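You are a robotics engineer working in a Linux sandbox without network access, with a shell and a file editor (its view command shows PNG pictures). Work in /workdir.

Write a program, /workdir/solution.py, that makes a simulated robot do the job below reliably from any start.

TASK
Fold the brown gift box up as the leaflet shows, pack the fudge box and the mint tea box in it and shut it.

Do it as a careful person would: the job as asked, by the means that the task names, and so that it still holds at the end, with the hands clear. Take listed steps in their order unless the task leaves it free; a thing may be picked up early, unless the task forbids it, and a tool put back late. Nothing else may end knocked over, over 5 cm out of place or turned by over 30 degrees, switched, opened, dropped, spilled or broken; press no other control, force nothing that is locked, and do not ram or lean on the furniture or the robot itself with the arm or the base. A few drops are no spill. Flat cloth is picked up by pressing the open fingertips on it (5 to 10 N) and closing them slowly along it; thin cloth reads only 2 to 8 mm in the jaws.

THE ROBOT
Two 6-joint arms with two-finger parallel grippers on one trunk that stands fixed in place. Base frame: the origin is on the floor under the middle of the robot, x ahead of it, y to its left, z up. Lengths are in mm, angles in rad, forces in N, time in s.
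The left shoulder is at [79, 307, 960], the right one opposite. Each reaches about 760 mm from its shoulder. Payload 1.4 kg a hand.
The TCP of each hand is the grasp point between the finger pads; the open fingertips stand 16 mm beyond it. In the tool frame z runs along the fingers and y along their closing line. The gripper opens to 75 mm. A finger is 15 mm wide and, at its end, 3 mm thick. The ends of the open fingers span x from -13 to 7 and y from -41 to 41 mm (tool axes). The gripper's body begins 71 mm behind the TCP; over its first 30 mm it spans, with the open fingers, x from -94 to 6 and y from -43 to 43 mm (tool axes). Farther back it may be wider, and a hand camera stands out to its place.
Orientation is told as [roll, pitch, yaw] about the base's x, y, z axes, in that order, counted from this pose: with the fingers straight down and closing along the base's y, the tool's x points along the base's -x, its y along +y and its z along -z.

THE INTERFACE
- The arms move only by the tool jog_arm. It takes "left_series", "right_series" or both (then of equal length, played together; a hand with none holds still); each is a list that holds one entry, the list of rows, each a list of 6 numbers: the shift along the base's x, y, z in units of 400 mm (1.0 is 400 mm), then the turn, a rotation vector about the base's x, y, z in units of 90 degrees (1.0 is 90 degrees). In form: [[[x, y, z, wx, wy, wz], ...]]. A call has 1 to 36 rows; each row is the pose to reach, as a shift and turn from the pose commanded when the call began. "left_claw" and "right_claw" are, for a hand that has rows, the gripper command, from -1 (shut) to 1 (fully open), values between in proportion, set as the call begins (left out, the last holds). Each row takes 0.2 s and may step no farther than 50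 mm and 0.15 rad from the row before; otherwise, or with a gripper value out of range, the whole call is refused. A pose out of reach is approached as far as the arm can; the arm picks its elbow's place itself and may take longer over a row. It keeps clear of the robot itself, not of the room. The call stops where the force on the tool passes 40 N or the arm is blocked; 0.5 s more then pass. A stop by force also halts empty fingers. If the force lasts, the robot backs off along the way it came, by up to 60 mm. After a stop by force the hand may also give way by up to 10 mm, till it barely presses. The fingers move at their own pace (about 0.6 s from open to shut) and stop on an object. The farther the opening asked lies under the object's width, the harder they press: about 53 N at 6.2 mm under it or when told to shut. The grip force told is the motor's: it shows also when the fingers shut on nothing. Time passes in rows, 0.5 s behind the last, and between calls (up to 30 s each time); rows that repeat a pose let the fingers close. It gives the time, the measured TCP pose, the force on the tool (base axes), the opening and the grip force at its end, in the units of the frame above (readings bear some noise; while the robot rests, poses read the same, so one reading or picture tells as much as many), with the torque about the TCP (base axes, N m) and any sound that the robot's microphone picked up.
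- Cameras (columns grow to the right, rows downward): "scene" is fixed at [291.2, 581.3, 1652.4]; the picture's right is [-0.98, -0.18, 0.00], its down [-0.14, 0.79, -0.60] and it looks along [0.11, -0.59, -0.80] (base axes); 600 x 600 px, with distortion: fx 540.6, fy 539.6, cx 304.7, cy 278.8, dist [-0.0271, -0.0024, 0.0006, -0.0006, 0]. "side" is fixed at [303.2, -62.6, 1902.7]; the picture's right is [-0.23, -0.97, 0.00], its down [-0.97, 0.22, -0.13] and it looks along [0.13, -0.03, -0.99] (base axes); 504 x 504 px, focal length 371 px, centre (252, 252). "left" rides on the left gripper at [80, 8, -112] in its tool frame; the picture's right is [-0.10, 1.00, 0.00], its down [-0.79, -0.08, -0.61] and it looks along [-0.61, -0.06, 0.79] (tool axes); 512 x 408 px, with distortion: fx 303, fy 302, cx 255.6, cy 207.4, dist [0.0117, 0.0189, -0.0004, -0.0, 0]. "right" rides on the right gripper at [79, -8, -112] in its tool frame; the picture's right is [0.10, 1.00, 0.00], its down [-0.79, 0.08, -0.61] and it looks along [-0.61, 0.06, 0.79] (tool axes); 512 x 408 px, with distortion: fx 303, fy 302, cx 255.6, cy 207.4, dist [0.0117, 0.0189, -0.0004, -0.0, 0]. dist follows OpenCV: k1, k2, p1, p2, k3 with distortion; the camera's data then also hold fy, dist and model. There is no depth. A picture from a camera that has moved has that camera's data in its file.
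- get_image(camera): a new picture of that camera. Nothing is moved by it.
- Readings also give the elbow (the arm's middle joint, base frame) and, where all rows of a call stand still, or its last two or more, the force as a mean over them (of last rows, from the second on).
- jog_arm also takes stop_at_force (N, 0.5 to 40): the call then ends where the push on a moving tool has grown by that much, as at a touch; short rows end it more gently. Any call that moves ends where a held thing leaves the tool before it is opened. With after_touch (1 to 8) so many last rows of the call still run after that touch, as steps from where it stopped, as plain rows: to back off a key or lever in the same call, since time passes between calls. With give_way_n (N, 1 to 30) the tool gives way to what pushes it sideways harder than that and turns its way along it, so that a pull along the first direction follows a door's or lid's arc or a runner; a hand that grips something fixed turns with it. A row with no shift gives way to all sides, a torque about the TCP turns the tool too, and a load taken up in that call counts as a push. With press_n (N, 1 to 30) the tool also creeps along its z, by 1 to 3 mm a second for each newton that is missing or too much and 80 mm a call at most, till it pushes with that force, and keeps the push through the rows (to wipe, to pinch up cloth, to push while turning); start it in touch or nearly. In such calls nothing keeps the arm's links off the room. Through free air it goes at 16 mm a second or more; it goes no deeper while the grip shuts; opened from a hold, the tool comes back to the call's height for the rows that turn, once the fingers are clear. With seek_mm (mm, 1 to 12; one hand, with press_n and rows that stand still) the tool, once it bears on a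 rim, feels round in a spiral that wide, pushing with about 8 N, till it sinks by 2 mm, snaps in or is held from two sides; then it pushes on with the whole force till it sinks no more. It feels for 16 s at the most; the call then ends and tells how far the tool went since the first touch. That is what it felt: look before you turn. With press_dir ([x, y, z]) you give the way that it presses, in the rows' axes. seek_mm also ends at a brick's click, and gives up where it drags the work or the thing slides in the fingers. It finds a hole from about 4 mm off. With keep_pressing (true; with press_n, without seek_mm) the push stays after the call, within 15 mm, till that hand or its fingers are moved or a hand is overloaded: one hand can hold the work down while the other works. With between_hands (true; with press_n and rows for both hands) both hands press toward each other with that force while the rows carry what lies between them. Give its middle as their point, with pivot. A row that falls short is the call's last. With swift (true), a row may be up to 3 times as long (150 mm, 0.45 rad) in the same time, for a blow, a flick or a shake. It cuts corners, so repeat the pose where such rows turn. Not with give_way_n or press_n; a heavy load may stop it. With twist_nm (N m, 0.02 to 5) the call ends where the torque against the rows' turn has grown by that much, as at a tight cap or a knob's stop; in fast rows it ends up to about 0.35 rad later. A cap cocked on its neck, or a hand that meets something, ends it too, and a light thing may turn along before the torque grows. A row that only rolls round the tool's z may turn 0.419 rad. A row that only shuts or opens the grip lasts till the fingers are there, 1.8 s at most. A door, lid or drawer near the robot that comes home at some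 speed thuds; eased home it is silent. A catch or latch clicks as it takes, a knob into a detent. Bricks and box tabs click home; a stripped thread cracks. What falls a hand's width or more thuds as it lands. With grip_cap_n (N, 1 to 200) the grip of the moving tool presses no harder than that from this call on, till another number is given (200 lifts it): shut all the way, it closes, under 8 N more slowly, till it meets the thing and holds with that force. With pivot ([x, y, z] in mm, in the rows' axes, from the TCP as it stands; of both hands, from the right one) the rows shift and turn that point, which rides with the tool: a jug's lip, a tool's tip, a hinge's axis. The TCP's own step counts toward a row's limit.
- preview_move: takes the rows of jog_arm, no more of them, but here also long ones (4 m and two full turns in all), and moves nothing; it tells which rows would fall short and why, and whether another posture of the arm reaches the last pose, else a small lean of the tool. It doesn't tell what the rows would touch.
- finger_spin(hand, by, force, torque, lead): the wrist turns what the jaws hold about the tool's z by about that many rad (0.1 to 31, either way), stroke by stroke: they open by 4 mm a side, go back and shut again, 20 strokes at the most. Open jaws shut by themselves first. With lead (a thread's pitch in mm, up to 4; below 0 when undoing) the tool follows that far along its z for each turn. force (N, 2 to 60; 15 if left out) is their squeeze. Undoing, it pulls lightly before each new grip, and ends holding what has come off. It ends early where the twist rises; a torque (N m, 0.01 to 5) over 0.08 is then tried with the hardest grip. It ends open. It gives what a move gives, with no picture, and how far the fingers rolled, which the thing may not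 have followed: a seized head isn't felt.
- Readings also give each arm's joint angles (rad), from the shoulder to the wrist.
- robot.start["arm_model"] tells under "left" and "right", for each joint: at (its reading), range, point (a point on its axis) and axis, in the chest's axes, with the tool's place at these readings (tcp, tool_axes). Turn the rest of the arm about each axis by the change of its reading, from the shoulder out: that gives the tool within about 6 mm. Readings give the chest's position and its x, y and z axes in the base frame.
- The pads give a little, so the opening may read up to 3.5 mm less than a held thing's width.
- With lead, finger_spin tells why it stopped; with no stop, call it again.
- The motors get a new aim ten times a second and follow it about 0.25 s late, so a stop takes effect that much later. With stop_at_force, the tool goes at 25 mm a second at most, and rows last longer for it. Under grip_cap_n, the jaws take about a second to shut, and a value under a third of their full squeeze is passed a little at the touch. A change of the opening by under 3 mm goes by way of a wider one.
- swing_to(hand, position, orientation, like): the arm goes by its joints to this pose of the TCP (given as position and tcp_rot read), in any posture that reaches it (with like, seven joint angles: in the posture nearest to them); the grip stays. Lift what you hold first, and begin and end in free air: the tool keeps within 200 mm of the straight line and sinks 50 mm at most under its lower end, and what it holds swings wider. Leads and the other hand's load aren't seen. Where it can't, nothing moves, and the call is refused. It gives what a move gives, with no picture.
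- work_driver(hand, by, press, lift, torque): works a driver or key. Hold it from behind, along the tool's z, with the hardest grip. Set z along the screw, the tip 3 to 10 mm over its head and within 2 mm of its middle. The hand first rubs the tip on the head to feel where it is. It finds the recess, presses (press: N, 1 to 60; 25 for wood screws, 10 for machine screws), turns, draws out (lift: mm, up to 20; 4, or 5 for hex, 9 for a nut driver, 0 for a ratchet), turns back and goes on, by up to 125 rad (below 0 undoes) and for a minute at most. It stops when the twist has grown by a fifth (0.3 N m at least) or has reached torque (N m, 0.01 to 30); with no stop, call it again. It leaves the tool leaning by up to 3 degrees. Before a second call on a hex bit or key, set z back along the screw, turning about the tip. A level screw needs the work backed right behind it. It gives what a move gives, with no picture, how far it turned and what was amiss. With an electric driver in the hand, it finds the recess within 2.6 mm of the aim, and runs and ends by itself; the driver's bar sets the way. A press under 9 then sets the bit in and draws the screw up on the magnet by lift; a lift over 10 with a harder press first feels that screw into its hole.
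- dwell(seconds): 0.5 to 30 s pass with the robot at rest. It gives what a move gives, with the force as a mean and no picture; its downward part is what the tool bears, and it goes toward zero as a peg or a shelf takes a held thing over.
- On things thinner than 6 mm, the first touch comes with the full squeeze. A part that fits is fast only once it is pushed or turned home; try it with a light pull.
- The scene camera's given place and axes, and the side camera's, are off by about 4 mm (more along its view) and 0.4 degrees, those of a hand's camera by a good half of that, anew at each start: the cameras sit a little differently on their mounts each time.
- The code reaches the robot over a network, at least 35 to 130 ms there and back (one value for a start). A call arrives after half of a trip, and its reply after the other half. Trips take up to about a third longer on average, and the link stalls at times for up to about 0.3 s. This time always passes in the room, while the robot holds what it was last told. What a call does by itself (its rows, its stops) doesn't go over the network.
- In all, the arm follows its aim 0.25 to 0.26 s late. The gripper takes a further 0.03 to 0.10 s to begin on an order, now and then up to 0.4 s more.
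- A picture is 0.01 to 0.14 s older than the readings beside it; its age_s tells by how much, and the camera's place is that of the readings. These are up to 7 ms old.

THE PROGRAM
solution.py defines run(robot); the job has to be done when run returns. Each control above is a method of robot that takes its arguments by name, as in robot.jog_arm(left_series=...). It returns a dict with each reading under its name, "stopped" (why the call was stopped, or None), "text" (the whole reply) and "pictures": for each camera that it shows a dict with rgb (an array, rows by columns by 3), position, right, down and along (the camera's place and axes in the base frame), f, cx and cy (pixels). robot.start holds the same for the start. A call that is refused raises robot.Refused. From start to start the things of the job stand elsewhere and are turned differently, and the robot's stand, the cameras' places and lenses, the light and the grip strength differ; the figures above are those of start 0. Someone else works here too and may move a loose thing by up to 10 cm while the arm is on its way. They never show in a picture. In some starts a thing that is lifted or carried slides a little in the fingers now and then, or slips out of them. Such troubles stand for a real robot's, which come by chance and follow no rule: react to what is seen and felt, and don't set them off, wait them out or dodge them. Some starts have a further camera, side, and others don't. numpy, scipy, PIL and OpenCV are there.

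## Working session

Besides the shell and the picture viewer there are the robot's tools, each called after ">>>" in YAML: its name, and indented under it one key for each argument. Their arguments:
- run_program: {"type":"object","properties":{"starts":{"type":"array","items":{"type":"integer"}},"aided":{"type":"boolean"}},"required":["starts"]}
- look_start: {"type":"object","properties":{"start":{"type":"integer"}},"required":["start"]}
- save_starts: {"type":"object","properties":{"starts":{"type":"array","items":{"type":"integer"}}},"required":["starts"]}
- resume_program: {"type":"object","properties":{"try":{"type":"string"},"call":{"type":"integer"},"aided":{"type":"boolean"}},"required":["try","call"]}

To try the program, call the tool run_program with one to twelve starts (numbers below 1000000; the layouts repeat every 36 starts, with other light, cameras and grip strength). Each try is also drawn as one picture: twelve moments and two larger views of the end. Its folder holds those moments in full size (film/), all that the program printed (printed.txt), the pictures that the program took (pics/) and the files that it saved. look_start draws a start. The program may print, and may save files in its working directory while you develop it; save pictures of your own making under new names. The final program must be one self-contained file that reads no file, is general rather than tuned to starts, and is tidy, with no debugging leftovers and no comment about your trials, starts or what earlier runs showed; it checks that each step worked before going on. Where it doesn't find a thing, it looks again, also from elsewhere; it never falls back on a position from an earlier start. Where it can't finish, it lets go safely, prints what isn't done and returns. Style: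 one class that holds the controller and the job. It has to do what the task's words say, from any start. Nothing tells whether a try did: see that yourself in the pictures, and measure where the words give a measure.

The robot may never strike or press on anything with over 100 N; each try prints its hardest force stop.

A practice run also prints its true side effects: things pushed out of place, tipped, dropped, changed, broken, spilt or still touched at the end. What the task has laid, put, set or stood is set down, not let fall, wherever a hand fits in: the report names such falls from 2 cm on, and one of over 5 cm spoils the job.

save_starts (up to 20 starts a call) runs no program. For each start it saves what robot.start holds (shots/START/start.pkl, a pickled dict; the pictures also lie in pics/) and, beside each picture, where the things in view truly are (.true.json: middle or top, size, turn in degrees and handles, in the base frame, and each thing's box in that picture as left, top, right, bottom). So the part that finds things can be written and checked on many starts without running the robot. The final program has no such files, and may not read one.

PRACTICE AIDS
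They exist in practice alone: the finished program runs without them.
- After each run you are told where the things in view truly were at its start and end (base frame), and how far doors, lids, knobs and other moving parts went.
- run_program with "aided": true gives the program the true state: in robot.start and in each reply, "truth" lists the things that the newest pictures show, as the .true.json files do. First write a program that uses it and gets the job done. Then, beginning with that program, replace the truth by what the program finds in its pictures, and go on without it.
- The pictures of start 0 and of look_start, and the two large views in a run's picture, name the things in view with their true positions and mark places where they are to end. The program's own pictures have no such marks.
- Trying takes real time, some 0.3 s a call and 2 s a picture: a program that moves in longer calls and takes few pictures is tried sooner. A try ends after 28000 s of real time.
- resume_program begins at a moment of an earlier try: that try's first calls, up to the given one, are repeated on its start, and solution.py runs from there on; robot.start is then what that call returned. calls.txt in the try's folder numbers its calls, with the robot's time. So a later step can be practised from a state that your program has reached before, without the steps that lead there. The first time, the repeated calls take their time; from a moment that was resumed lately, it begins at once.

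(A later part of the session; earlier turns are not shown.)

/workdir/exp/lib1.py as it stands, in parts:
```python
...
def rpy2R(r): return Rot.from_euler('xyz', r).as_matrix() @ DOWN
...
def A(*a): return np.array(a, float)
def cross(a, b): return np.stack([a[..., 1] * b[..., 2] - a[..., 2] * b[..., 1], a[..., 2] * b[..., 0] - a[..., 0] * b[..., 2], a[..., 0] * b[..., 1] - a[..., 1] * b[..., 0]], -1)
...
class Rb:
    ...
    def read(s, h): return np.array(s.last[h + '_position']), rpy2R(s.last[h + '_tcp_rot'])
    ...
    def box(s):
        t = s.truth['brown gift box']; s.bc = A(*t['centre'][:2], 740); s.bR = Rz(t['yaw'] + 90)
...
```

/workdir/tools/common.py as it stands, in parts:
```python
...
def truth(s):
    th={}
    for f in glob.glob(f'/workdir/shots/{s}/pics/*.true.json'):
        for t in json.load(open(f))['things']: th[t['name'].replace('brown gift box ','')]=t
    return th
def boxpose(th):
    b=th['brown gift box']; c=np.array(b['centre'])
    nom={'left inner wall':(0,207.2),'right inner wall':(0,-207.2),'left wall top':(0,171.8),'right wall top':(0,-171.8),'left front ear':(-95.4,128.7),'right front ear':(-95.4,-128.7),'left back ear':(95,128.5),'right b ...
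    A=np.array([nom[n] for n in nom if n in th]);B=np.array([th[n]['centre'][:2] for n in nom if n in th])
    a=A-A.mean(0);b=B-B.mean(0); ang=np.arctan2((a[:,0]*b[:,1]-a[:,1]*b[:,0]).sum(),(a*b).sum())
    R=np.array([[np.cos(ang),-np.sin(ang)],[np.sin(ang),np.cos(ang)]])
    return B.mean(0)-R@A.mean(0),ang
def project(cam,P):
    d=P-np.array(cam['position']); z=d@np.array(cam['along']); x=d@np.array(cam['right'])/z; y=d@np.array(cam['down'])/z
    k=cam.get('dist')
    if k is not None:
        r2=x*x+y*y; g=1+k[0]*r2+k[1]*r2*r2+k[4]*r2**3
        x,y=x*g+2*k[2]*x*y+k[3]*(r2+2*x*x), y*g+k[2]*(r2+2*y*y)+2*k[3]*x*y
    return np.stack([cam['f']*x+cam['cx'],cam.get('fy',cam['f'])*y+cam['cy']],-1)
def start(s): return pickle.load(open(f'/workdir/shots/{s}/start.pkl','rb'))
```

View /workdir/v/a.png

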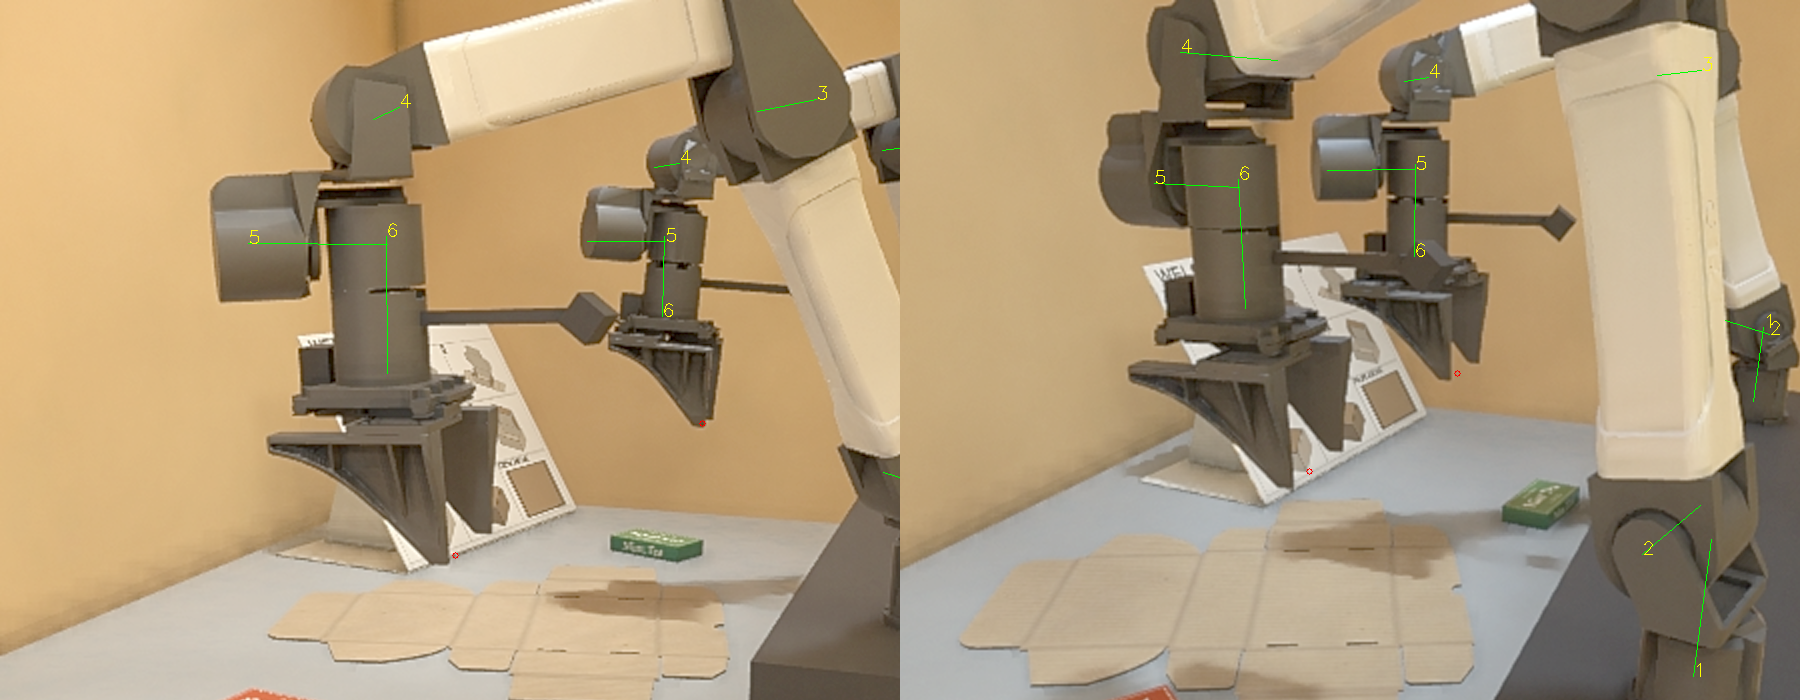

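```bash
mkdir -p /workdir/src; cd /workdir/src; cat > a_head.py <<'E'
"""Folds a flat mailer box, packs two small boxes in it and shuts it.

The box's own frame has its origin on the table under the middle of the box's floor, u toward
the lid, v to the left and z up. Lengths are in mm, forces in N, hinge angles in degrees.
"""
from copy import copy
from types import SimpleNamespace

import cv2
import numpy as np
from scipy.ndimage import map_coordinates
from scipy.spatial.transform import Rotation

HANDS = ('left', 'right')
SIDE = {'left': 1, 'right': -1}
OTHER = {'left': 'right', 'right': 'left'}
TABLE = 740.0
FINGERTIP = 16.0
OPEN = 75.0

# The arms: joints in use, their stiffness (N mm / rad) and the lag that their friction causes.
JOINTS = [0, 1, 3, 4, 5, 6]
STIFFNESS = np.array([80e3, 80e3, 80e3, 10e3, 10e3, 10e3])
FRICTION = np.radians([0.4, 1.25, 0.9, 0.8, 0.6, 0.7])
# Spread of what the readings hide: joint offsets, sag, tool turn (degrees), tool and base shift.
HIDDEN = np.array([1, 1, 1, 2, 2, 2, 0.1, 1.5, 1.5, 2.5, 2.5, 0.5, 0.6, 0.6, 0.6, 2.5, 2.5, 2.5, 7, 7, 5])
# A finger's outline in the tool frame, from the fingertip: x, thickness, z.
FINGER = np.array([(7, 3, 0), (-8, 3, 0), (-42, 12, -40), (-66, 17, -57), (-94, 22, -66), (-94, 22, -87),
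                   (7, 22, -87)], float)
APEX = np.array([0.0, 0.0, 0.0])

CELL = 5.0
MAP_X, MAP_Y = np.meshgrid(np.arange(0, 1050, CELL), np.arange(-700, 700, CELL), indexing='ij')


def vec(*values):
    return np.array(values, float)


def unit(v):
    return np.asarray(v, float) / np.linalg.norm(v)


def expm(w):
    return Rotation.from_rotvec(w).as_matrix()


def logm(matrix):
    return Rotation.from_matrix(matrix).as_rotvec()


def turn(axis, degrees):
    return expm(np.eye(3)['xyz'.index(axis)] * np.radians(degrees))


def cos(degrees):
    return np.cos(np.radians(degrees))


def sin(degrees):
    return np.sin(np.radians(degrees))


def tool(out=0, ahead=0, yaw=0):
    """A left hand's axes: fingers down, turned by yaw, then leaning back and out to its side."""
    return turn('x', -out) @ turn('y', -ahead) @ turn('z', yaw) @ np.diag([-1.0, 1.0, -1.0])


def blank_panels():
    """The blank's panels, parents first: name -> parent, point on the hinge, its axis, outline."""
    def both(half):
        return half + [(u, -v) for u, v in reversed(half)]

    panels = {
        'floor': (None, (0, 0), (1, 0), both([(-64, 103.3), (64, 103.3)])),
        'front wall': ('floor', (-64, 0), (0, 1),
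                       both([(-64, 100), (-128.7, 100), (-128.7, 11), (-121, 8), (-117.7, 1)])),
        'back wall': ('floor', (64, 0), (0, -1), both([(64, 100), (129, 100)])),
        'lid': ('back wall', (129, 0), (0, -1), both([(129, 92), (253.3, 92)])),
        'tuck flap': ('lid', (253.3, 0), (0, -1), both([(253.3, 88), (293, 88), (303, 85.3), (310.3, 78), (313, 68)])),
    }
    ear = [(126, 100), (124, 135), (111, 160), (70, 160), (67, 157), (67, 100)]
    for hand, s in SIDE.items():
        for name, parent, hinge, outline in (
                ('front ear', 'front wall', 99.9, [(-u, v) for u, v in ear]),
                ('back ear', 'back wall', 99.9, ear),
                ('outer wall', 'floor', 103.3, [(-65, 103.3), (-65, 168.3), (65, 168.3), (65, 103.3)]),
                ('wall top', hand + ' outer wall', 168.3, [(-62, 168.3), (-62, 175), (62, 175), (62, 168.3)]),
                ('inner wall', hand + ' wall top', 175,
                 [(-62, 175), (-58, 238), (-46, 238), (-44, 241), (-24, 241), (-22, 238), (22, 238), (24, 241),
                  (44, 241), (46, 238), (58, 238), (62, 175)]),
                ('lid wing', 'lid', 92.1,
                 [(130, 92), (133, 103), (141, 118), (155, 131), (184, 148), (227, 148), (247, 92)])):
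            panels[f'{hand} {name}'] = (parent, (0, s * hinge), (s, 0), [(u, s * v) for u, v in outline])
    return panels


PANELS = blank_panels()
ITEMS = {'fudge box': (110, 52, 20), 'mint tea box': (100, 55, 20)}


class GiftBoxPacker:
    """Drives the two arms, reads the cameras and does the job step by step."""

    def __init__(self, robot):
        self.robot = robot
        self.reading = robot.start
        self.fixed = {name: np.zeros(6) for name in robot.start['pictures'] if name not in HANDS}
        self.tones = {}
        self.arms = {}
        for hand in HANDS:
            model, chest = robot.start['arm_model'][hand], np.array(robot.start['chest position'])
            axis = np.array(model['axis'])[JOINTS]
            axes = Rotation.from_matrix(np.array(model['tool_axes']).T).as_matrix()
            self.arms[hand] = SimpleNamespace(
                zero=np.array(model['at'])[JOINTS], limits=np.array(model['range'])[JOINTS],
                point=np.array(model['point'])[JOINTS] + chest, axis=axis / np.linalg.norm(axis, axis=1)[:, None],
                tip=np.array(model['tcp']) + chest + FINGERTIP * axes[:, 2], axes=axes,
                errors=np.zeros(len(HIDDEN)), doubt=np.diag(HIDDEN ** 2.0), camera_shift=np.zeros(3))
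            self.forget_command(hand)
        self.box = np.zeros(3)
        self.angles = dict.fromkeys(PANELS, 0.0)
        self.table = None
        self.leaflet = None
        self.items = {}

E
cat > b_arm.py <<'E'
    # ------------------------------------------------------------------ the arms

    def joints(self, hand):
        return np.array(self.reading[hand + '_joint angles'])[JOINTS]

    def gap(self, hand):
        return self.reading[hand + '_finger_gap']

    def forget_command(self, hand):
        """At the start and after a stop the robot is commanded to where it stands."""
        arm = self.arms[hand]
        axes = Rotation.from_euler('xyz', self.reading[hand + '_tcp_rot']).as_matrix() @ tool()
        arm.sent = np.array(self.reading[hand + '_position']), axes
        arm.aim, arm.heading, arm.push = self.joints(hand), np.zeros(6), np.zeros(3)

    def chain(self, hand, q):
        """The fingertip, the tool's axes and the joints' axes and points, as the readings have them."""
        arm = self.arms[hand]
        rotation, shift, axis, point = np.eye(3), np.zeros(3), [], []
        for own_axis, own_point, step in zip(arm.axis, arm.point, expm(arm.axis * (q - arm.zero)[:, None])):
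            axis.append(rotation @ own_axis)
            point.append(rotation @ own_point + shift)
            shift = shift + rotation @ (own_point - step @ own_point)
            rotation = rotation @ step
        return rotation @ arm.tip + shift, rotation @ arm.axes, np.array(axis), np.array(point)

    def error_model(self, hand, q):
        """Also the Jacobian, and how each hidden error shifts and turns the fingertip."""
        tip, axes, axis, point = self.chain(hand, q)
        jacobian = np.r_[np.cross(axis, tip - point).T, axis.T]
        load = np.cross(axis, tip + axes @ vec(-44, 0, -126) - point)[:, 2] / 300
        none, degree = np.zeros((3, 3)), np.radians(1)
        effect = np.c_[degree * jacobian, degree * jacobian * load, np.r_[none, degree * axes], np.r_[axes, none],
                       np.r_[np.eye(3), none]]
        return tip, axes, jacobian, effect

    def true_pose(self, hand, q=None):
        tip, axes, jacobian, effect = self.error_model(hand, self.joints(hand) if q is None else q)
        error = effect @ self.arms[hand].errors
        return tip + error[:3], expm(error[3:]) @ axes, jacobian

    def solve(self, hand, tip, axes, q):
        """Joint angles near q that bring the true fingertip to this pose, or None."""
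        scale = vec(300, 300, 300, 1, 1, 1)
        for _ in range(60):
            now, now_axes, jacobian = self.true_pose(hand, q)
            miss = np.r_[tip - now, logm(axes @ now_axes.T)] / scale
            if np.abs(miss).max() < 4e-4:
                limits = self.arms[hand].limits
                return q if min((q - limits[:, 0]).min(), (limits[:, 1] - q).min()) > 0.025 else None
            jacobian = jacobian / scale[:, None]
            step = jacobian.T @ np.linalg.solve(jacobian @ jacobian.T + 1e-4 * np.eye(6), miss)
            q = q + step * min(1, 0.4 / np.abs(step).max())
        return None

    def posture(self, hand, tip, axes):
        """Joint angles for a pose, with the elbow up, whatever the arm's present ones are."""
        shoulder = self.arms[hand].point[0]
        wrist = tip + axes @ vec(-44, 0, -182) - shoulder
        for roll in (0, -1.3, 1.3):
            q = self.solve(hand, tip, axes, vec(np.arctan2(wrist[1], wrist[0]), 0.6, 1.6, 0.6, 1.57, roll))
            if q is not None:
                return q
        return None

    def move(self, ways, step=30.0, gaps=None, rest=0, **options):
        """Takes each hand along its way: poses of (fingertip, axes, push that it exerts there)."""
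        ways = {hand: way if isinstance(way, list) else [way] for hand, way in ways.items()}
        last = {hand: self.true_pose(hand, self.arms[hand].aim)[:2] + (self.arms[hand].push,) for hand in ways}
        paths = {hand: [] for hand in ways}
        for i in range(max(map(len, ways.values()))):
            goal = {hand: way[min(i, len(way) - 1)] for hand, way in ways.items()}
            change = {hand: (goal[hand][0] - tip, logm(goal[hand][1] @ axes.T), goal[hand][2] - push)
                      for hand, (tip, axes, push) in last.items()}
            count = max(int(np.linalg.norm(part) / size + 0.95) for parts in change.values()
                        for part, size in zip(parts, (step, min(0.12, step / 100), 4))) or 1
            for hand, (tip, axes, push) in last.items():
                shift, spin, more = change[hand]
                for share in np.arange(1, count + 1) / count:
                    q = self.solve(hand, tip + share * shift, expm(share * spin) @ axes,
                                   paths[hand][-1][0] if paths[hand] else self.arms[hand].aim)
                    if q is None:
                        raise RuntimeError(f'the {hand} arm cannot reach {(tip + share * shift).round()}')
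                    paths[hand].append((q, push + share * more))
            last = goal
        self.play({hand: path + path[-1:] * rest for hand, path in paths.items()}, gaps, **options)

    def swing(self, goals, gaps=None):
        """Takes each hand to its pose through free air, by its joints."""
        ends = {hand: self.posture(hand, *goal[:2]) for hand, goal in goals.items()}
        for hand, q in ends.items():
            if q is None:
                raise RuntimeError(f'the {hand} arm cannot reach {goals[hand][0].round()}')
        count = int(max(np.abs(q - self.arms[hand].aim).max() for hand, q in ends.items()) / 0.1) + 2
        shares = (1 - np.cos(np.linspace(0, np.pi, count + 1)[1:])) / 2
        self.play({hand: [(self.arms[hand].aim + share * (q - self.arms[hand].aim), np.zeros(3)) for share in shares]
                   for hand, q in ends.items()}, gaps)

    def grip(self, gaps, rows=3):
        self.play({hand: [(self.arms[hand].aim, self.arms[hand].push)] * rows for hand in gaps}, gaps)

    def play(self, paths, gaps=None, **options):
        """Plays joint paths, aiming beyond them by what the joints' friction and the push take away."""
        count = len(next(iter(paths.values())))
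        poses = {hand: [self.arms[hand].sent] * (count + 1) for hand in HANDS}
        for hand, path in paths.items():
            arm, anchor = self.arms[hand], self.joints(hand)
            for i, (q, push) in enumerate(path):
                moves = np.abs(q - anchor) > np.radians(0.12)
                arm.heading = np.where(moves, np.sign(q - anchor), arm.heading / 2)
                anchor = np.where(moves, q, anchor)
                torque = push @ self.true_pose(hand, q)[2][:3]
                tip, axes = self.chain(hand, q + arm.heading * FRICTION + torque / STIFFNESS)[:2]
                poses[hand][i + 1] = tip - FINGERTIP * axes[:, 2], axes
                arm.aim, arm.push = q, push
        rows = {hand: [] for hand in HANDS}
        for i in range(count):
            change = {hand: (way[i + 1][0] - way[i][0], logm(way[i + 1][1] @ way[i][1].T))
                      for hand, way in poses.items()}
            parts = 1 + int(max(max(np.linalg.norm(shift) / 48, np.linalg.norm(spin) / 0.145)
                                for shift, spin in change.values()))
            for hand, (shift, spin) in change.items():
                rows[hand] += [(poses[hand][i][0] + share * shift, expm(share * spin) @ poses[hand][i][1])
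                               for share in np.arange(1, parts + 1) / parts]
        for hand, gap in (gaps or {}).items():
            options[hand + '_claw'] = float(np.clip(2 * gap / OPEN - 1, -1, 1))
        for first in range(0, len(rows['left']), 36):
            for hand, arm in self.arms.items():
                batch = rows[hand][first:first + 36]
                options[hand + '_series'] = [[np.r_[(place - arm.sent[0]) / 400,
                                                    logm(axes @ arm.sent[1].T) / (np.pi / 2)].tolist()
                                              for place, axes in batch]]
                arm.sent = batch[-1]
            self.reading = self.robot.jog_arm(**options)
            if self.reading['stopped'] or 'out of reach' in self.reading['text']:
                for hand in HANDS:
                    self.forget_command(hand)
                raise RuntimeError(f'the arms stopped: {self.reading["stopped"] or "out of reach"}')

    def at(self, hand, tip, axes, push=(0, 0, 0), box=None):
        """A pose that is told in the box's frame for the left hand; the right hand's is its mirror image."""
        x, y, yaw = self.box if box is None else box
        mirror = np.diag([1.0, SIDE[hand], 1.0])
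        frame = turn('z', yaw) @ mirror
        return vec(x, y, TABLE) + frame @ tip, frame @ axes @ mirror, frame @ push

    def place_of(self, hand):
        """Where the fingertip is in the box's frame, told as for the left hand."""
        origin, _, _ = self.at(hand, (0, 0, 0), np.eye(3))
        return turn('z', -self.box[2]) @ (self.true_pose(hand)[0] - origin) * vec(1, SIDE[hand], 1)

E
cd ../tools; cat > apex.py <<'E'
import sys; sys.path.insert(0,'/workdir/exp')
from lib1 import *
from common import *
np.set_printoptions(precision=2)
def apex(g,x,y):
    w=cv2.resize(g[y-22:y+22,x-22:x+22],None,fx=4,fy=4,interpolation=cv2.INTER_CUBIC)
    bg=np.median(w[:30]); fg=np.percentile(w[-40:],10)
    if bg<1.8*fg or w[:40].std()>.08*bg: return None
    m=(w<(bg+fg)/2).astype(np.uint8); n,lab=cv2.connectedComponents(m); k=np.bincount(lab[-1][lab[-1]>0]).argmax()
    r,c=np.nonzero(lab==k); top=r<r.min()+8
    return np.array([c[top].mean(),r[top].mean()])/4-.375+[x-22,y-22]
res={}
for s in range(36):
    st=start(s)
    for h in H:
        cam=st['pictures'][h]; p=np.array(st[h+'_position']); R=rpy2R(st[h+'_tcp_rot']); g=cam['rgb'].astype(np.float32).mean(-1)
        cp=R.T@(np.array(cam['position'])-p); C=R.T@np.c_[cam['right'],cam['down'],cam['along']]
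        out=[]
        for sg in (-1,1):
            q=project(cam,p+R@A(-8,sg*38.5,16)).round().astype(int); a=apex(g,*q)
            if a is None: continue
            d=C@A((a[0]-cam['cx'])/cam['f'],(a[1]-cam['cy'])/cam['fy'],1); P=cp+d*(16-cp[2])/d[2]
            res.setdefault((h,sg),[]).append(P[:2]); out.append(P[:2])
        if s<4: print(s,h,cp,cam['f'],cam['cx'],cam['cy'],out)
        if len(out)==2: res.setdefault((h,'sep'),[]).append(out[1]-out[0])
for k,v in res.items(): print(k,len(v),np.median(v,0),np.std(v,0))
E
python3 apex.py
```

```text
0 left [  80.      7.95 -111.27] 303.0 255.6 207.4 []
0 right [  79.28   -6.78 -111.78] 303.0 255.6 207.4 []
1 left [  79.41    8.24 -111.09] 303.0 255.6 207.4 []
1 right [  78.38   -7.6  -111.65] 303.0 255.6 207.4 []
2 left [  79.59    8.35 -111.51] 303.0 255.6 207.4 []
2 right [  78.82   -7.52 -111.52] 303.0 255.6 207.4 []
3 left [  79.4     7.82 -111.44] 303.0 255.6 207.4 []
3 right [  79.29   -8.59 -111.66] 303.0 255.6 207.4 []
```

```bash
cd /workdir/tools; python3 - <<'E'
import sys; sys.path.insert(0,'/workdir/exp')
from lib1 import *
from common import *
st=start(0)
for h in H:
    cam=st['pictures'][h]; p=np.array(st[h+'_position']); R=rpy2R(st[h+'_tcp_rot'])
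    for x in (-8,6):
        print(h,x,[project(cam,p+R@A(x,sg*38.5,16)) for sg in (-1,1)])
print({k:v for k,v in cam.items() if k!='rgb'})
E
sed -i 's/p+R@A(-8,sg\*38.5,16)/p+R@A(6,sg*38.5,16)/' apex.py; python3 apex.py
```

```text
left -8 [array([182.9, 197.6]), array([333.2, 185.6])]
left 6 [array([175.9, 174.6]), array([334.9, 161.1])]
right -8 [array([175.7, 184. ]), array([326.1, 196.2])]
right 6 [array([173.8, 159.4]), array([333. , 173.1])]
{'position': array([ 180. , -592.9, 1064.4]), 'right': array([-0.1,  1. , -0. ]), 'down': array([0.8, 0.1, 0.6]), 'along': array([ 0.6,  0. , -0.8]), 'f': 303.0, 'cx': 255.6, 'cy': 207.4, 'fy': 302.0, 'dist': array([ 0.,  0., -0., -0.,  0.]), 'model': 'radial', 'age_s': 0.085}
0 left [  80.      7.95 -111.27] 303.0 255.6 207.4 [array([  6.3 , -37.74])]
0 right [  79.28   -6.78 -111.78] 303.0 255.6 207.4 [array([  2.18, -38.54]), array([ 2.49, 41.48])]
1 left [  79.41    8.24 -111.09] 303.0 255.6 207.4 [array([  6.34, -39.08]), array([ 6.87, 39.08])]
1 right [  78.38   -7.6  -111.65] 303.0 255.6 207.4 [array([  5.97, -41.1 ]), array([ 5.65, 39.48])]
2 left [  79.59    8.35 -111.51] 303.0 255.6 207.4 [array([  6.42, -39.9 ])]
2 right [  78.82   -7.52 -111.52] 303.0 255.6 207.4 [array([ 3.81, 41.85])]
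3 left [  79.4     7.82 -111.44] 303.0 255.6 207.4 [array([  5.45, -37.16]), array([ 5.77, 40.66])]
3 right [  79.29   -8.59 -111.66] 303.0 255.6 207.4 [array([  4.71, -41.34])]
('left', -1) 35 [  5.31 -39.59] [1.83 2.18]
('right', -1) 13 [  4.6  -39.76] [1.89 2.19]
('right', 1) 34 [ 4.71 39.4 ] [1.92 1.83]
('right', 'sep') 11 [-0.29 80.04] [0.28 1.25]
('left', 1) 12 [ 5.58 39.63] [2.15 1.41]
('left', 'sep') 11 [ 0.12 78.66] [1.8 2.8]
```

```bash
cd /workdir/src; sed -i 's/^APEX = .*/APEX = (5.0, 2.1)  # the corner of a fingertip that its camera sees: x, and y beyond the pad/' a_head.py
cat > c_eye.py <<'E'
    # ------------------------------------------------------------------ the cameras

    def look(self, name):
        """A new picture with its camera's true place, and what its colours say about each pixel."""
        picture = self.robot.get_image(camera=name)['pictures'][name]
        axes = Rotation.from_matrix(np.c_[picture['right'], picture['down'], picture['along']]).as_matrix()
        view = SimpleNamespace(
            name=name, position=np.array(picture['position']), axes=axes, centre=vec(picture['cx'], picture['cy']),
            focal=vec(picture['f'], picture.get('fy', picture['f'])), lens=picture.get('dist', np.zeros(5)))
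        if name in HANDS:
            view.joints = self.joints(name)
            tip, axes = self.chain(name, view.joints)[:2]
            view.tip, view.tool, _ = self.true_pose(name)
            view.position = view.tip + view.tool @ (axes.T @ (view.position - tip) + self.arms[name].camera_shift)
            view.axes = view.tool @ axes.T @ view.axes
        else:
            view.tip = view.position
            view = self.shifted(view, self.fixed[name])
        red, green, blue = np.log(cv2.GaussianBlur(picture['rgb'].astype(np.float32), (0, 0), 0.7) + 4).transpose(2, 0, 1)
        warm, light, tint = red - blue, (red + green + blue) / 3, green - red
        view.clear = self.clear_of_arms(view, light.shape)
        if name not in self.tones:
            seen = view.clear & self.draw(view, [self.rectangle(300, 750, -450, 450)], light.shape)
            seen &= light > np.percentile(light[seen], 35) if seen.any() else False
            grey = seen & (warm < np.percentile(warm[seen], 15) + 0.15) if seen.any() else view.clear
            self.tones[name] = [np.median(layer[grey]) for layer in (warm, light, tint)]
        warm, view.light, view.tint = (layer - tone for layer, tone in zip((warm, light, tint), self.tones[name]))
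        view.warm = warm + 0.55 * np.clip(view.light, -0.9, 0)
        lit = view.clear & (view.light > -1.15)
        view.card = np.clip((view.warm - 0.22) / 0.14, -1, 1) * lit
        return view

    @staticmethod
    def shifted(view, change):
        """The view after its hand, or a fixed camera, has shifted and turned a little."""
        view, spin = copy(view), expm(change[3:])
        view.position = view.tip + change[:3] + spin @ (view.position - view.tip)
        view.axes = spin @ view.axes
        return view

    @staticmethod
    def project(view, points):
        """Pixels of points, and their depths."""
        seen = (points - view.position) @ view.axes
        depth = seen[..., 2]
        flat = seen[..., :2] / np.maximum(depth, 5)[..., None]
        square = np.minimum((flat ** 2).sum(-1, keepdims=True), 1.5)
        flat = flat * (1 + square * (view.lens[0] + square * view.lens[1]))
        return flat * view.focal + view.centre, depth

    @staticmethod
    def rectangle(x0, x1, y0, y1):
        return np.array([(x0, y0, TABLE), (x1, y0, TABLE), (x1, y1, TABLE), (x0, y1, TABLE)], float)

    def draw(self, view, polygons, shape=None):
        """The pixels that these polygons cover."""
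        mask = np.zeros(view.card.shape if shape is None else shape, np.uint8)
        for polygon in polygons:
            if np.linalg.norm(polygon[2] - polygon[0]) > 400:
                polygon = np.linspace(polygon, np.roll(polygon, -1, 0), 20, False, axis=1).reshape(-1, 3)
            pixels, depth = self.project(view, polygon)
            if (depth > 10).sum() > 2:
                cv2.fillPoly(mask, [np.round(pixels[depth > 10] * 8).astype(np.int32)], 1, shift=3)
        return mask > 0

    def clear_of_arms(self, view, shape):
        """The pixels that no arm or finger hides."""
        mask = np.zeros(shape, np.uint8)
        for hand in HANDS:
            tip, axes, _ = self.true_pose(hand)
            _, _, axis, point = self.chain(hand, self.joints(hand))
            solids = [np.r_[FINGER * (1, 0, 1), FINGER][[0, 1, 2, k, 6, 7, 8, 9, k + 7, 13]] * (1, s, 1)
                      + (0, s * self.gap(hand) / 2, 0) for s in (1, -1) for k in (2, 3, 4, 5)]
            solids.append(np.array([(x, y, z) for x in (-94, 6) for y in (-46, 46) for z in (-85, -115)]))
            for solid in solids:
                pixels, depth = self.project(view, tip + solid @ axes.T)
                if depth.min() > 10:
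                    cv2.fillConvexPoly(mask, cv2.convexHull(pixels.astype(np.int32)), 1)
            if hand == view.name:
                continue
            wrist, camera = tip + axes @ vec(-44, 0, -125), tip + axes @ vec(80, 0, -128)
            elbow = point[2] + 55 * unit(np.cross(point[3] - point[2], axis[2]) * np.sign(axis[2] @ np.cross(
                point[2] - point[1], point[3] - point[2])))
            for start, end, radius in ((point[0], point[1], 60), (point[1], point[2], 48), (point[2], elbow, 52),
                                       (elbow, point[3], 42), (point[3], wrist, 42), (wrist, camera, 12),
                                       (camera, camera, 26), (point[4], point[4] - 35 * axis[4], 48)):
                for pixel, depth in zip(*self.project(view, np.linspace(start, end, 10))):
                    if depth > radius:
                        cv2.circle(mask, tuple(map(int, pixel)), int(view.focal[0] * radius / depth), 1, -1)
        return cv2.dilate(mask, np.ones((11, 11) if view.name in HANDS else (5, 5))) == 0

    def from_above(self, view, layer, height=0.0):
        """A picture's layer as a map of the plane at this height over the table."""
        pixels, depth = self.project(view, np.dstack([MAP_X, MAP_Y, np.full_like(MAP_X, TABLE + height)]))
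        pixels = np.where(depth[..., None] > 20, pixels, -9).astype(np.float32)
        return cv2.remap(layer.astype(np.float32), pixels[..., 0], pixels[..., 1], cv2.INTER_LINEAR)

    @staticmethod
    def search(evidence, outlines, margin, yaws):
        """The x, y and yaw at which a shape, with a margin of something else round it, fits a map best."""
        half = int(max(np.abs(outline).max() for outline in outlines) * 1.1 / CELL) + margin + 2
        best = -np.inf, None
        for yaw in yaws:
            inside = np.zeros((2 * half + 1,) * 2, np.uint8)
            for outline in outlines:
                cells = (outline[:, :2] @ turn('z', yaw)[:2, :2].T)[:, ::-1] / CELL + half
                cv2.fillPoly(inside, [np.round(cells * 8).astype(np.int32)], 1, shift=3)
            around = cv2.dilate(inside, np.ones((2 * margin + 1,) * 2)) - inside
            kernel = (inside / inside.sum() - around / around.sum()).astype(np.float32) / 2
            score = cv2.filter2D(evidence.astype(np.float32), -1, kernel, borderType=cv2.BORDER_CONSTANT)
            cell = np.unravel_index(score.argmax(), score.shape)
            if score[cell] > best[0]:
                best = score[cell], vec(MAP_X[cell], MAP_Y[cell], yaw)
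        return best

    @staticmethod
    def climb(score, x, steps, rounds=4):
        """Pattern search for the best score, with steps that halve."""
        best = score(x)
        for steps in (np.diag(steps) / 2 ** k for k in range(rounds)):
            for _ in range(12):
                before = best
                for step in np.r_[steps, -steps]:
                    value = score(x + step)
                    if value > best:
                        best, x = value, x + step
                if best == before:
                    break
        return x

    def find_edges(self, view, polygons, reach):
        """Points along the polygons' outline, and how far off the edge of card lies from each."""
        corners = np.vstack(polygons)
        offsets = np.cumsum([0] + [len(polygon) for polygon in polygons])
        following = np.concatenate([np.roll(np.arange(a, b), -1) for a, b in zip(offsets, offsets[1:])])
        counts = (np.linalg.norm(corners[following] - corners, axis=1) // 6).astype(int)
        first = np.repeat(np.arange(len(corners)), counts)
        share = np.concatenate([(np.arange(n) + 0.5) / n for n in counts if n])[:, None]
        blend = np.zeros((len(first), len(corners)))
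        np.put_along_axis(blend, np.c_[first, following[first]], np.c_[1 - share, share], 1)
        pixels, depth = self.project(view, blend @ corners)
        along = self.project(view, blend @ corners + 0.01 * (corners[following] - corners)[first])[0] - pixels
        normal = along[:, ::-1] * (1, -1) / (np.linalg.norm(along, axis=1, keepdims=True) + 1e-9)

        def sample(layer, distances, outside=0.0):
            spots = pixels[:, None] + normal[:, None] * np.asarray(distances)[:, None]
            return map_coordinates(layer.astype(np.float32), [spots[..., 1], spots[..., 0]], order=1, cval=outside)

        covered = self.draw(view, polygons)
        normal *= np.sign(sample(covered, [-2.5]) - sample(covered, [2.5]))
        keep = (depth > 40) & (sample(covered, [2.5, 5]).max(1) < 0.1) & (sample(view.clear, [-4, 0, 4]).min(1) > 0.9)
        blend, pixels, normal = blend[keep], pixels[keep], normal[keep]
        distances = np.arange(-reach - 3, reach + 3.1, 0.5)
        card, warm, light, clear = (sample(layer, distances) for layer in (view.card, view.warm, view.light, view.clear))
        inner, outer = slice(4, -8), slice(8, -4)
        score = (np.minimum(warm[:, inner], 0.5) - np.maximum(warm[:, outer], 0)) * 3
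        score += np.clip(light[:, inner] - light[:, outer], 0, 0.6) * 1.5
        score *= (card[:, :-12] > 0.2) & (card[:, 12:] < 0.1) & (clear[:, :-12] > 0.9) & (clear[:, 12:] > 0.9)
        distances = distances[6:-6]
        peak = score.max(1, keepdims=True, initial=0)
        weight = np.clip(score - 0.6 * peak, 0, None) * (np.abs(distances - distances[score.argmax(1)][:, None]) < 2)
        offset = (weight * distances).sum(1) / (weight.sum(1) + 1e-9)
        return blend, normal, (pixels * normal).sum(1) + offset, peak[:, 0] > 0.35

    def match(self, scene, x, spread, reaches, slack=None):
        """Fits x so that each outline in scene(x), a list of (view, polygons), lies on the edges seen.

        Gives x, what the pictures tell about it (inverse covariance) and the share of the outline found.
        """
        count = len(x)
        slack = [1e-3] * len(scene(x)) if slack is None else slack
        prior = np.diag(np.r_[spread, np.repeat(slack, 2)] ** -2.0)
        start, change = x, np.zeros(len(prior))
        for reach in reaches:
            edges = [self.find_edges(view, polygons, reach) for view, polygons in scene(x)]
            found = np.concatenate([edge[3] for edge in edges])

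            def misses(x):
                return np.concatenate([(self.project(view, blend @ np.vstack(polygons))[0] * normal).sum(1) - target
                                       for (view, polygons), (blend, normal, target, _) in zip(scene(x), edges)])

            miss = misses(x)
            slope = np.zeros((len(miss), len(prior)))
            slope[:, :count] = np.array([(misses(x + step) - miss) / step.sum() for step in np.diag(spread) / 100]).T
            rows = np.cumsum([0] + [len(edge[3]) for edge in edges])
            for i, edge in enumerate(edges):
                slope[rows[i]:rows[i + 1], count + 2 * i:count + 2 * i + 2] = edge[1]
            miss = miss - slope[:, :count] @ change[:count]
            for i in range(6):
                weight = 0.3 * found / (1 + ((miss + slope @ change) / max(reach / (2 + i), 0.7)) ** 2)
                told = slope.T @ (slope * weight[:, None])
                change = -np.linalg.solve(told + prior, slope.T @ (weight * miss))
            x = start + change[:count]
        hits = found & (np.abs(miss + slope @ change) < 1.5)
        return x, told[:count, :count], hits.sum() / (len(hits) + 15)

    # ------------------------------------------------------------------ the things on the table

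    def panels(self, box=None, angles=None, level=1.5):
        """The outlines of the box's panels in the base frame; level is the depth within the card."""
        x, y, yaw = self.box if box is None else box
        angles = {**self.angles, **(angles or {})}
        frames, outlines = {None: (turn('z', yaw), vec(x, y, TABLE + 1.5))}, []
        for name, (parent, point, axis, outline) in PANELS.items():
            rotation, shift = frames[parent]
            fold, point = expm(vec(*axis, 0) * np.radians(angles[name])), vec(*point, 0)
            frames[name] = rotation, shift = rotation @ fold, shift + rotation @ (point - fold @ point)
            outlines.append(np.c_[outline, np.full(len(outline), level - 1.5)] @ rotation.T + shift)
        return outlines

    def find_blank(self, views):
        """Finds the flat blank and gives how sure that is."""
        weights = [0.4 if view.name in HANDS else 1.0 for view in views]
        maps = [weight * self.from_above(view, view.card * (view.warm < 0.66)) for weight, view in zip(weights, views)]
        evidence = sum(maps) / np.maximum(sum(np.abs(layer) for layer in maps), 0.4)
        flat = [np.array(panel[3], float) for panel in PANELS.values()]
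        score, box = self.search(evidence, flat, 4, np.arange(-180, 180, 5))
        self.box, _, _ = self.match(lambda box: [(view, self.panels(box, level=3)) for view in views], box,
                                    vec(20, 20, 5), (8, 5, 3, 3), [30 if view.name in HANDS else 3 for view in views])
        return score

    def align_fixed(self, views):
        """Sets each fixed camera so that it sees the flat blank where it is taken to be."""
        flat = self.panels(level=3)
        for view in views:
            change, _, support = self.match(lambda x: [(self.shifted(view, x), flat)], np.zeros(6),
                                            vec(5, 5, 5, 0.008, 0.008, 0.008), (8, 5, 3, 3))
            if support > 0.3:
                self.fixed[view.name] = self.fixed[view.name] + change

    def learn_errors(self, view):
        """Learns from a hand's picture of the flat blank how its readings are off. Gives whether it fitted."""
        arm, flat = self.arms[view.name], self.panels(level=3)
        _, _, jacobian, effect = self.error_model(view.name, view.joints)
        play = jacobian @ jacobian.T * np.radians(0.2) ** 2 + np.diag(vec(0.5, 0.5, 0.5, 0.002, 0.002, 0.002) ** 2)
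        doubt = effect @ arm.doubt @ effect.T + play
        spread, change = np.sqrt(np.diag(doubt)), np.zeros(6)
        if spread[3:].max() > 0.015:
            def overlap(x):
                inside = self.draw(self.shifted(view, x), flat)
                return 2 * view.card[inside].sum() - view.card[cv2.dilate(np.uint8(inside), np.ones((21, 21))) > 0].sum()

            change = self.climb(overlap, change, spread, 3)
        change, told, support = self.match(lambda x: [(self.shifted(view, x), flat)], change, 2 * spread, (14, 8, 5, 3, 3))
        weight = np.linalg.solve(np.eye(6) + told @ doubt, told)
        if support < 0.45 or change @ weight @ change > 60:
            return False
        gain = arm.doubt @ effect.T @ weight
        arm.errors, arm.doubt = arm.errors + gain @ change, arm.doubt - gain @ effect @ arm.doubt
        return True

    def learn_fingertips(self, hand, views):
        """Finds where the camera sits against the open fingertips, from their corners in its pictures."""
        view, arm = views[-1], self.arms[hand]
        light = np.percentile([other.light for other in views], 70, axis=0).astype(np.float32)
        corners = np.array([(APEX[0], s * (self.gap(hand) / 2 + APEX[1]), 0) for s in (1, -1)]) @ view.tool.T + view.tip
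        seen = []
        for x, y in self.project(view, corners)[0].astype(int):
            window = cv2.resize(np.exp(light[y - 22:y + 22, x - 22:x + 22]), None, fx=4, fy=4, interpolation=cv2.INTER_CUBIC)
            dark = window < (np.median(window[:30]) + np.percentile(window[-30:], 10)) / 2
            labels = cv2.connectedComponents(np.uint8(dark))[1]
            rows, columns = np.nonzero(labels == np.bincount(labels[-1], labels[-1] > 0).argmax())
            top = rows < rows.min() + 8
            seen.append(vec(columns[top].mean(), rows[top].mean()) / 4 + (x - 22.375, y - 22.375))

        def miss(shift):
            return (self.project(view, corners - view.tool @ shift)[0] - seen).ravel()

        slope = np.array([miss(step) - miss(np.zeros(3)) for step in np.eye(3)]).T
        shift = -np.linalg.solve(slope.T @ slope + 0.1 * np.eye(3), slope.T @ miss(np.zeros(3)))
        if np.abs(shift).max() < 7 and np.abs(miss(shift)).max() < 2.5:
            arm.camera_shift = arm.camera_shift + shift
            arm.errors[15:18] -= shift

E
cat > ../tools/dev.py <<'E'
"""offline helpers: load the class from src, fake robots"""
import sys,glob,pickle,types,numpy as np,cv2
sys.path.insert(0,'/workdir/tools')
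from common import truth,boxpose,start
np.set_printoptions(suppress=True,precision=1,linewidth=200)
def source(): return ''.join(open(f).read() for f in sorted(glob.glob('/workdir/src/[a-y]_*.py')))
S=types.ModuleType('sol'); exec(compile(source(),'sol','exec'),S.__dict__)
class Still:
    def __init__(s,st): s.start=st
    def get_image(s,camera): return {'pictures':{camera:s.start['pictures'][camera]}}
def sheet(ims,cols,w=None,path='/workdir/v/a.png'):
    w=w or ims[0].shape[1]; h=int(w*ims[0].shape[0]/ims[0].shape[1])
    ims=[cv2.resize(i if i.ndim==3 else cv2.cvtColor(i,cv2.COLOR_GRAY2BGR),(w,h),interpolation=cv2.INTER_AREA) for i in ims]
    while len(ims)%cols: ims.append(ims[0]*0)
    cv2.imwrite(path,np.vstack([np.hstack(ims[i:i+cols]) for i in range(0,len(ims),cols)]))
def cardim(v,rgb):
    im=rgb[...,::-1].astype(float)*.6; im[...,2]+=np.clip(v.card,0,1)*90; im[...,0]+=np.clip(-v.card,0,1)*90; im[~v.clear]+=(0,60,0)
    return im.clip(0,255).astype(np.uint8)
E
cat > ../tools/t1.py <<'E'
from dev import *
import time
ims=[]
for s in range(36):
    st=start(s); g=S.GiftBoxPacker(Still(st)); t=time.time()
    views=[g.look(n) for n in st['pictures'] if n!='side' or s%2]
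    sc=g.find_blank(views); c,a=boxpose(truth(s))
    print(s,round(float(sc),2),g.box-np.r_[c,np.degrees(a)],round(time.time()-t,1),end=' | ' if s%3<2 else '\n')
    if s in (1,9,14): ims+=[cardim(v,st['pictures'][v.name]['rgb']) for v in views]
sheet(ims,4,450)
E
cd ../tools; python3 t1.py
```

```text
0 0.87 [2.9 0.1 0.5] 1.4 | 1 0.92 [ -1.  -14.5   0.3] 1.5 | 2 0.86 [12.7  2.4  0.4] 1.3
3 0.81 [-7.2 -9.  -0.2] 1.6 | 4 0.87 [ 2.8  0.1 -0.1] 1.4 | 5 0.89 [-5.6 -3.  -0. ] 1.6
6 0.84 [ 3.3  6.5 -0.7] 1.4 | 7 0.77 [-2.4 -1.6  0.1] 1.5 | 8 0.88 [5.4 0.2 0.3] 1.3
9 0.82 [ 5.1 -2.1  0.2] 1.6 | 10 0.82 [12.5 -0.8  1.4] 1.4 | 11 0.88 [  0.4 -12.4  -0.2] 1.3
12 0.81 [ 2.9 -4.5  0.3] 1.2 | 13 0.91 [  3.7 -13.   -0.2] 1.3 | 14 0.85 [6.8 3.6 0.1] 1.3
15 0.86 [-0.3  1.6 -0.2] 1.4 | 16 0.91 [ -0.1 -11.1  -0.4] 1.3 | 17 0.84 [-5.6 -2.9 -0.2] 1.4
18 0.91 [-8.8  5.1 -0. ] 1.3 | 19 0.86 [ 10.5 -12.2   0.2] 1.3 | 20 0.79 [ 5. -3.  1.] 1.1
21 0.9 [ 5.8 -2.7 -0.3] 1.4 | 22 0.88 [0.6 4.7 0.2] 1.2 | 23 0.91 [ 3.9 -6.4  0.2] 1.5
24 0.92 [-1.8 -5.2 -0. ] 1.4 | 25 0.87 [ 0.6 -9.1 -0.1] 1.3 | 26 0.93 [ 0.2 -2.7 -0.1] 1.3
27 0.85 [-4.5 -0.  -0.2] 1.4 | 28 0.68 [-3.9  1.3 -0.1] 1.4 | 29 0.92 [ 0.7  3.9 -0.3] 1.6
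30 0.74 [ -3.7 -10.5   0.4] 1.5 | 31 0.84 [-0.7 -0.1 -0.5] 1.5 | 32 0.92 [ 3.5 -3.2  0.3] 1.4
33 0.9 [ 8.7 -1.4  0. ] 1.6 | 34 0.84 [-0.9 -4.6  0.4] 1.3 | 35 0.84 [  6.5 -10.2   0.1] 1.7
```

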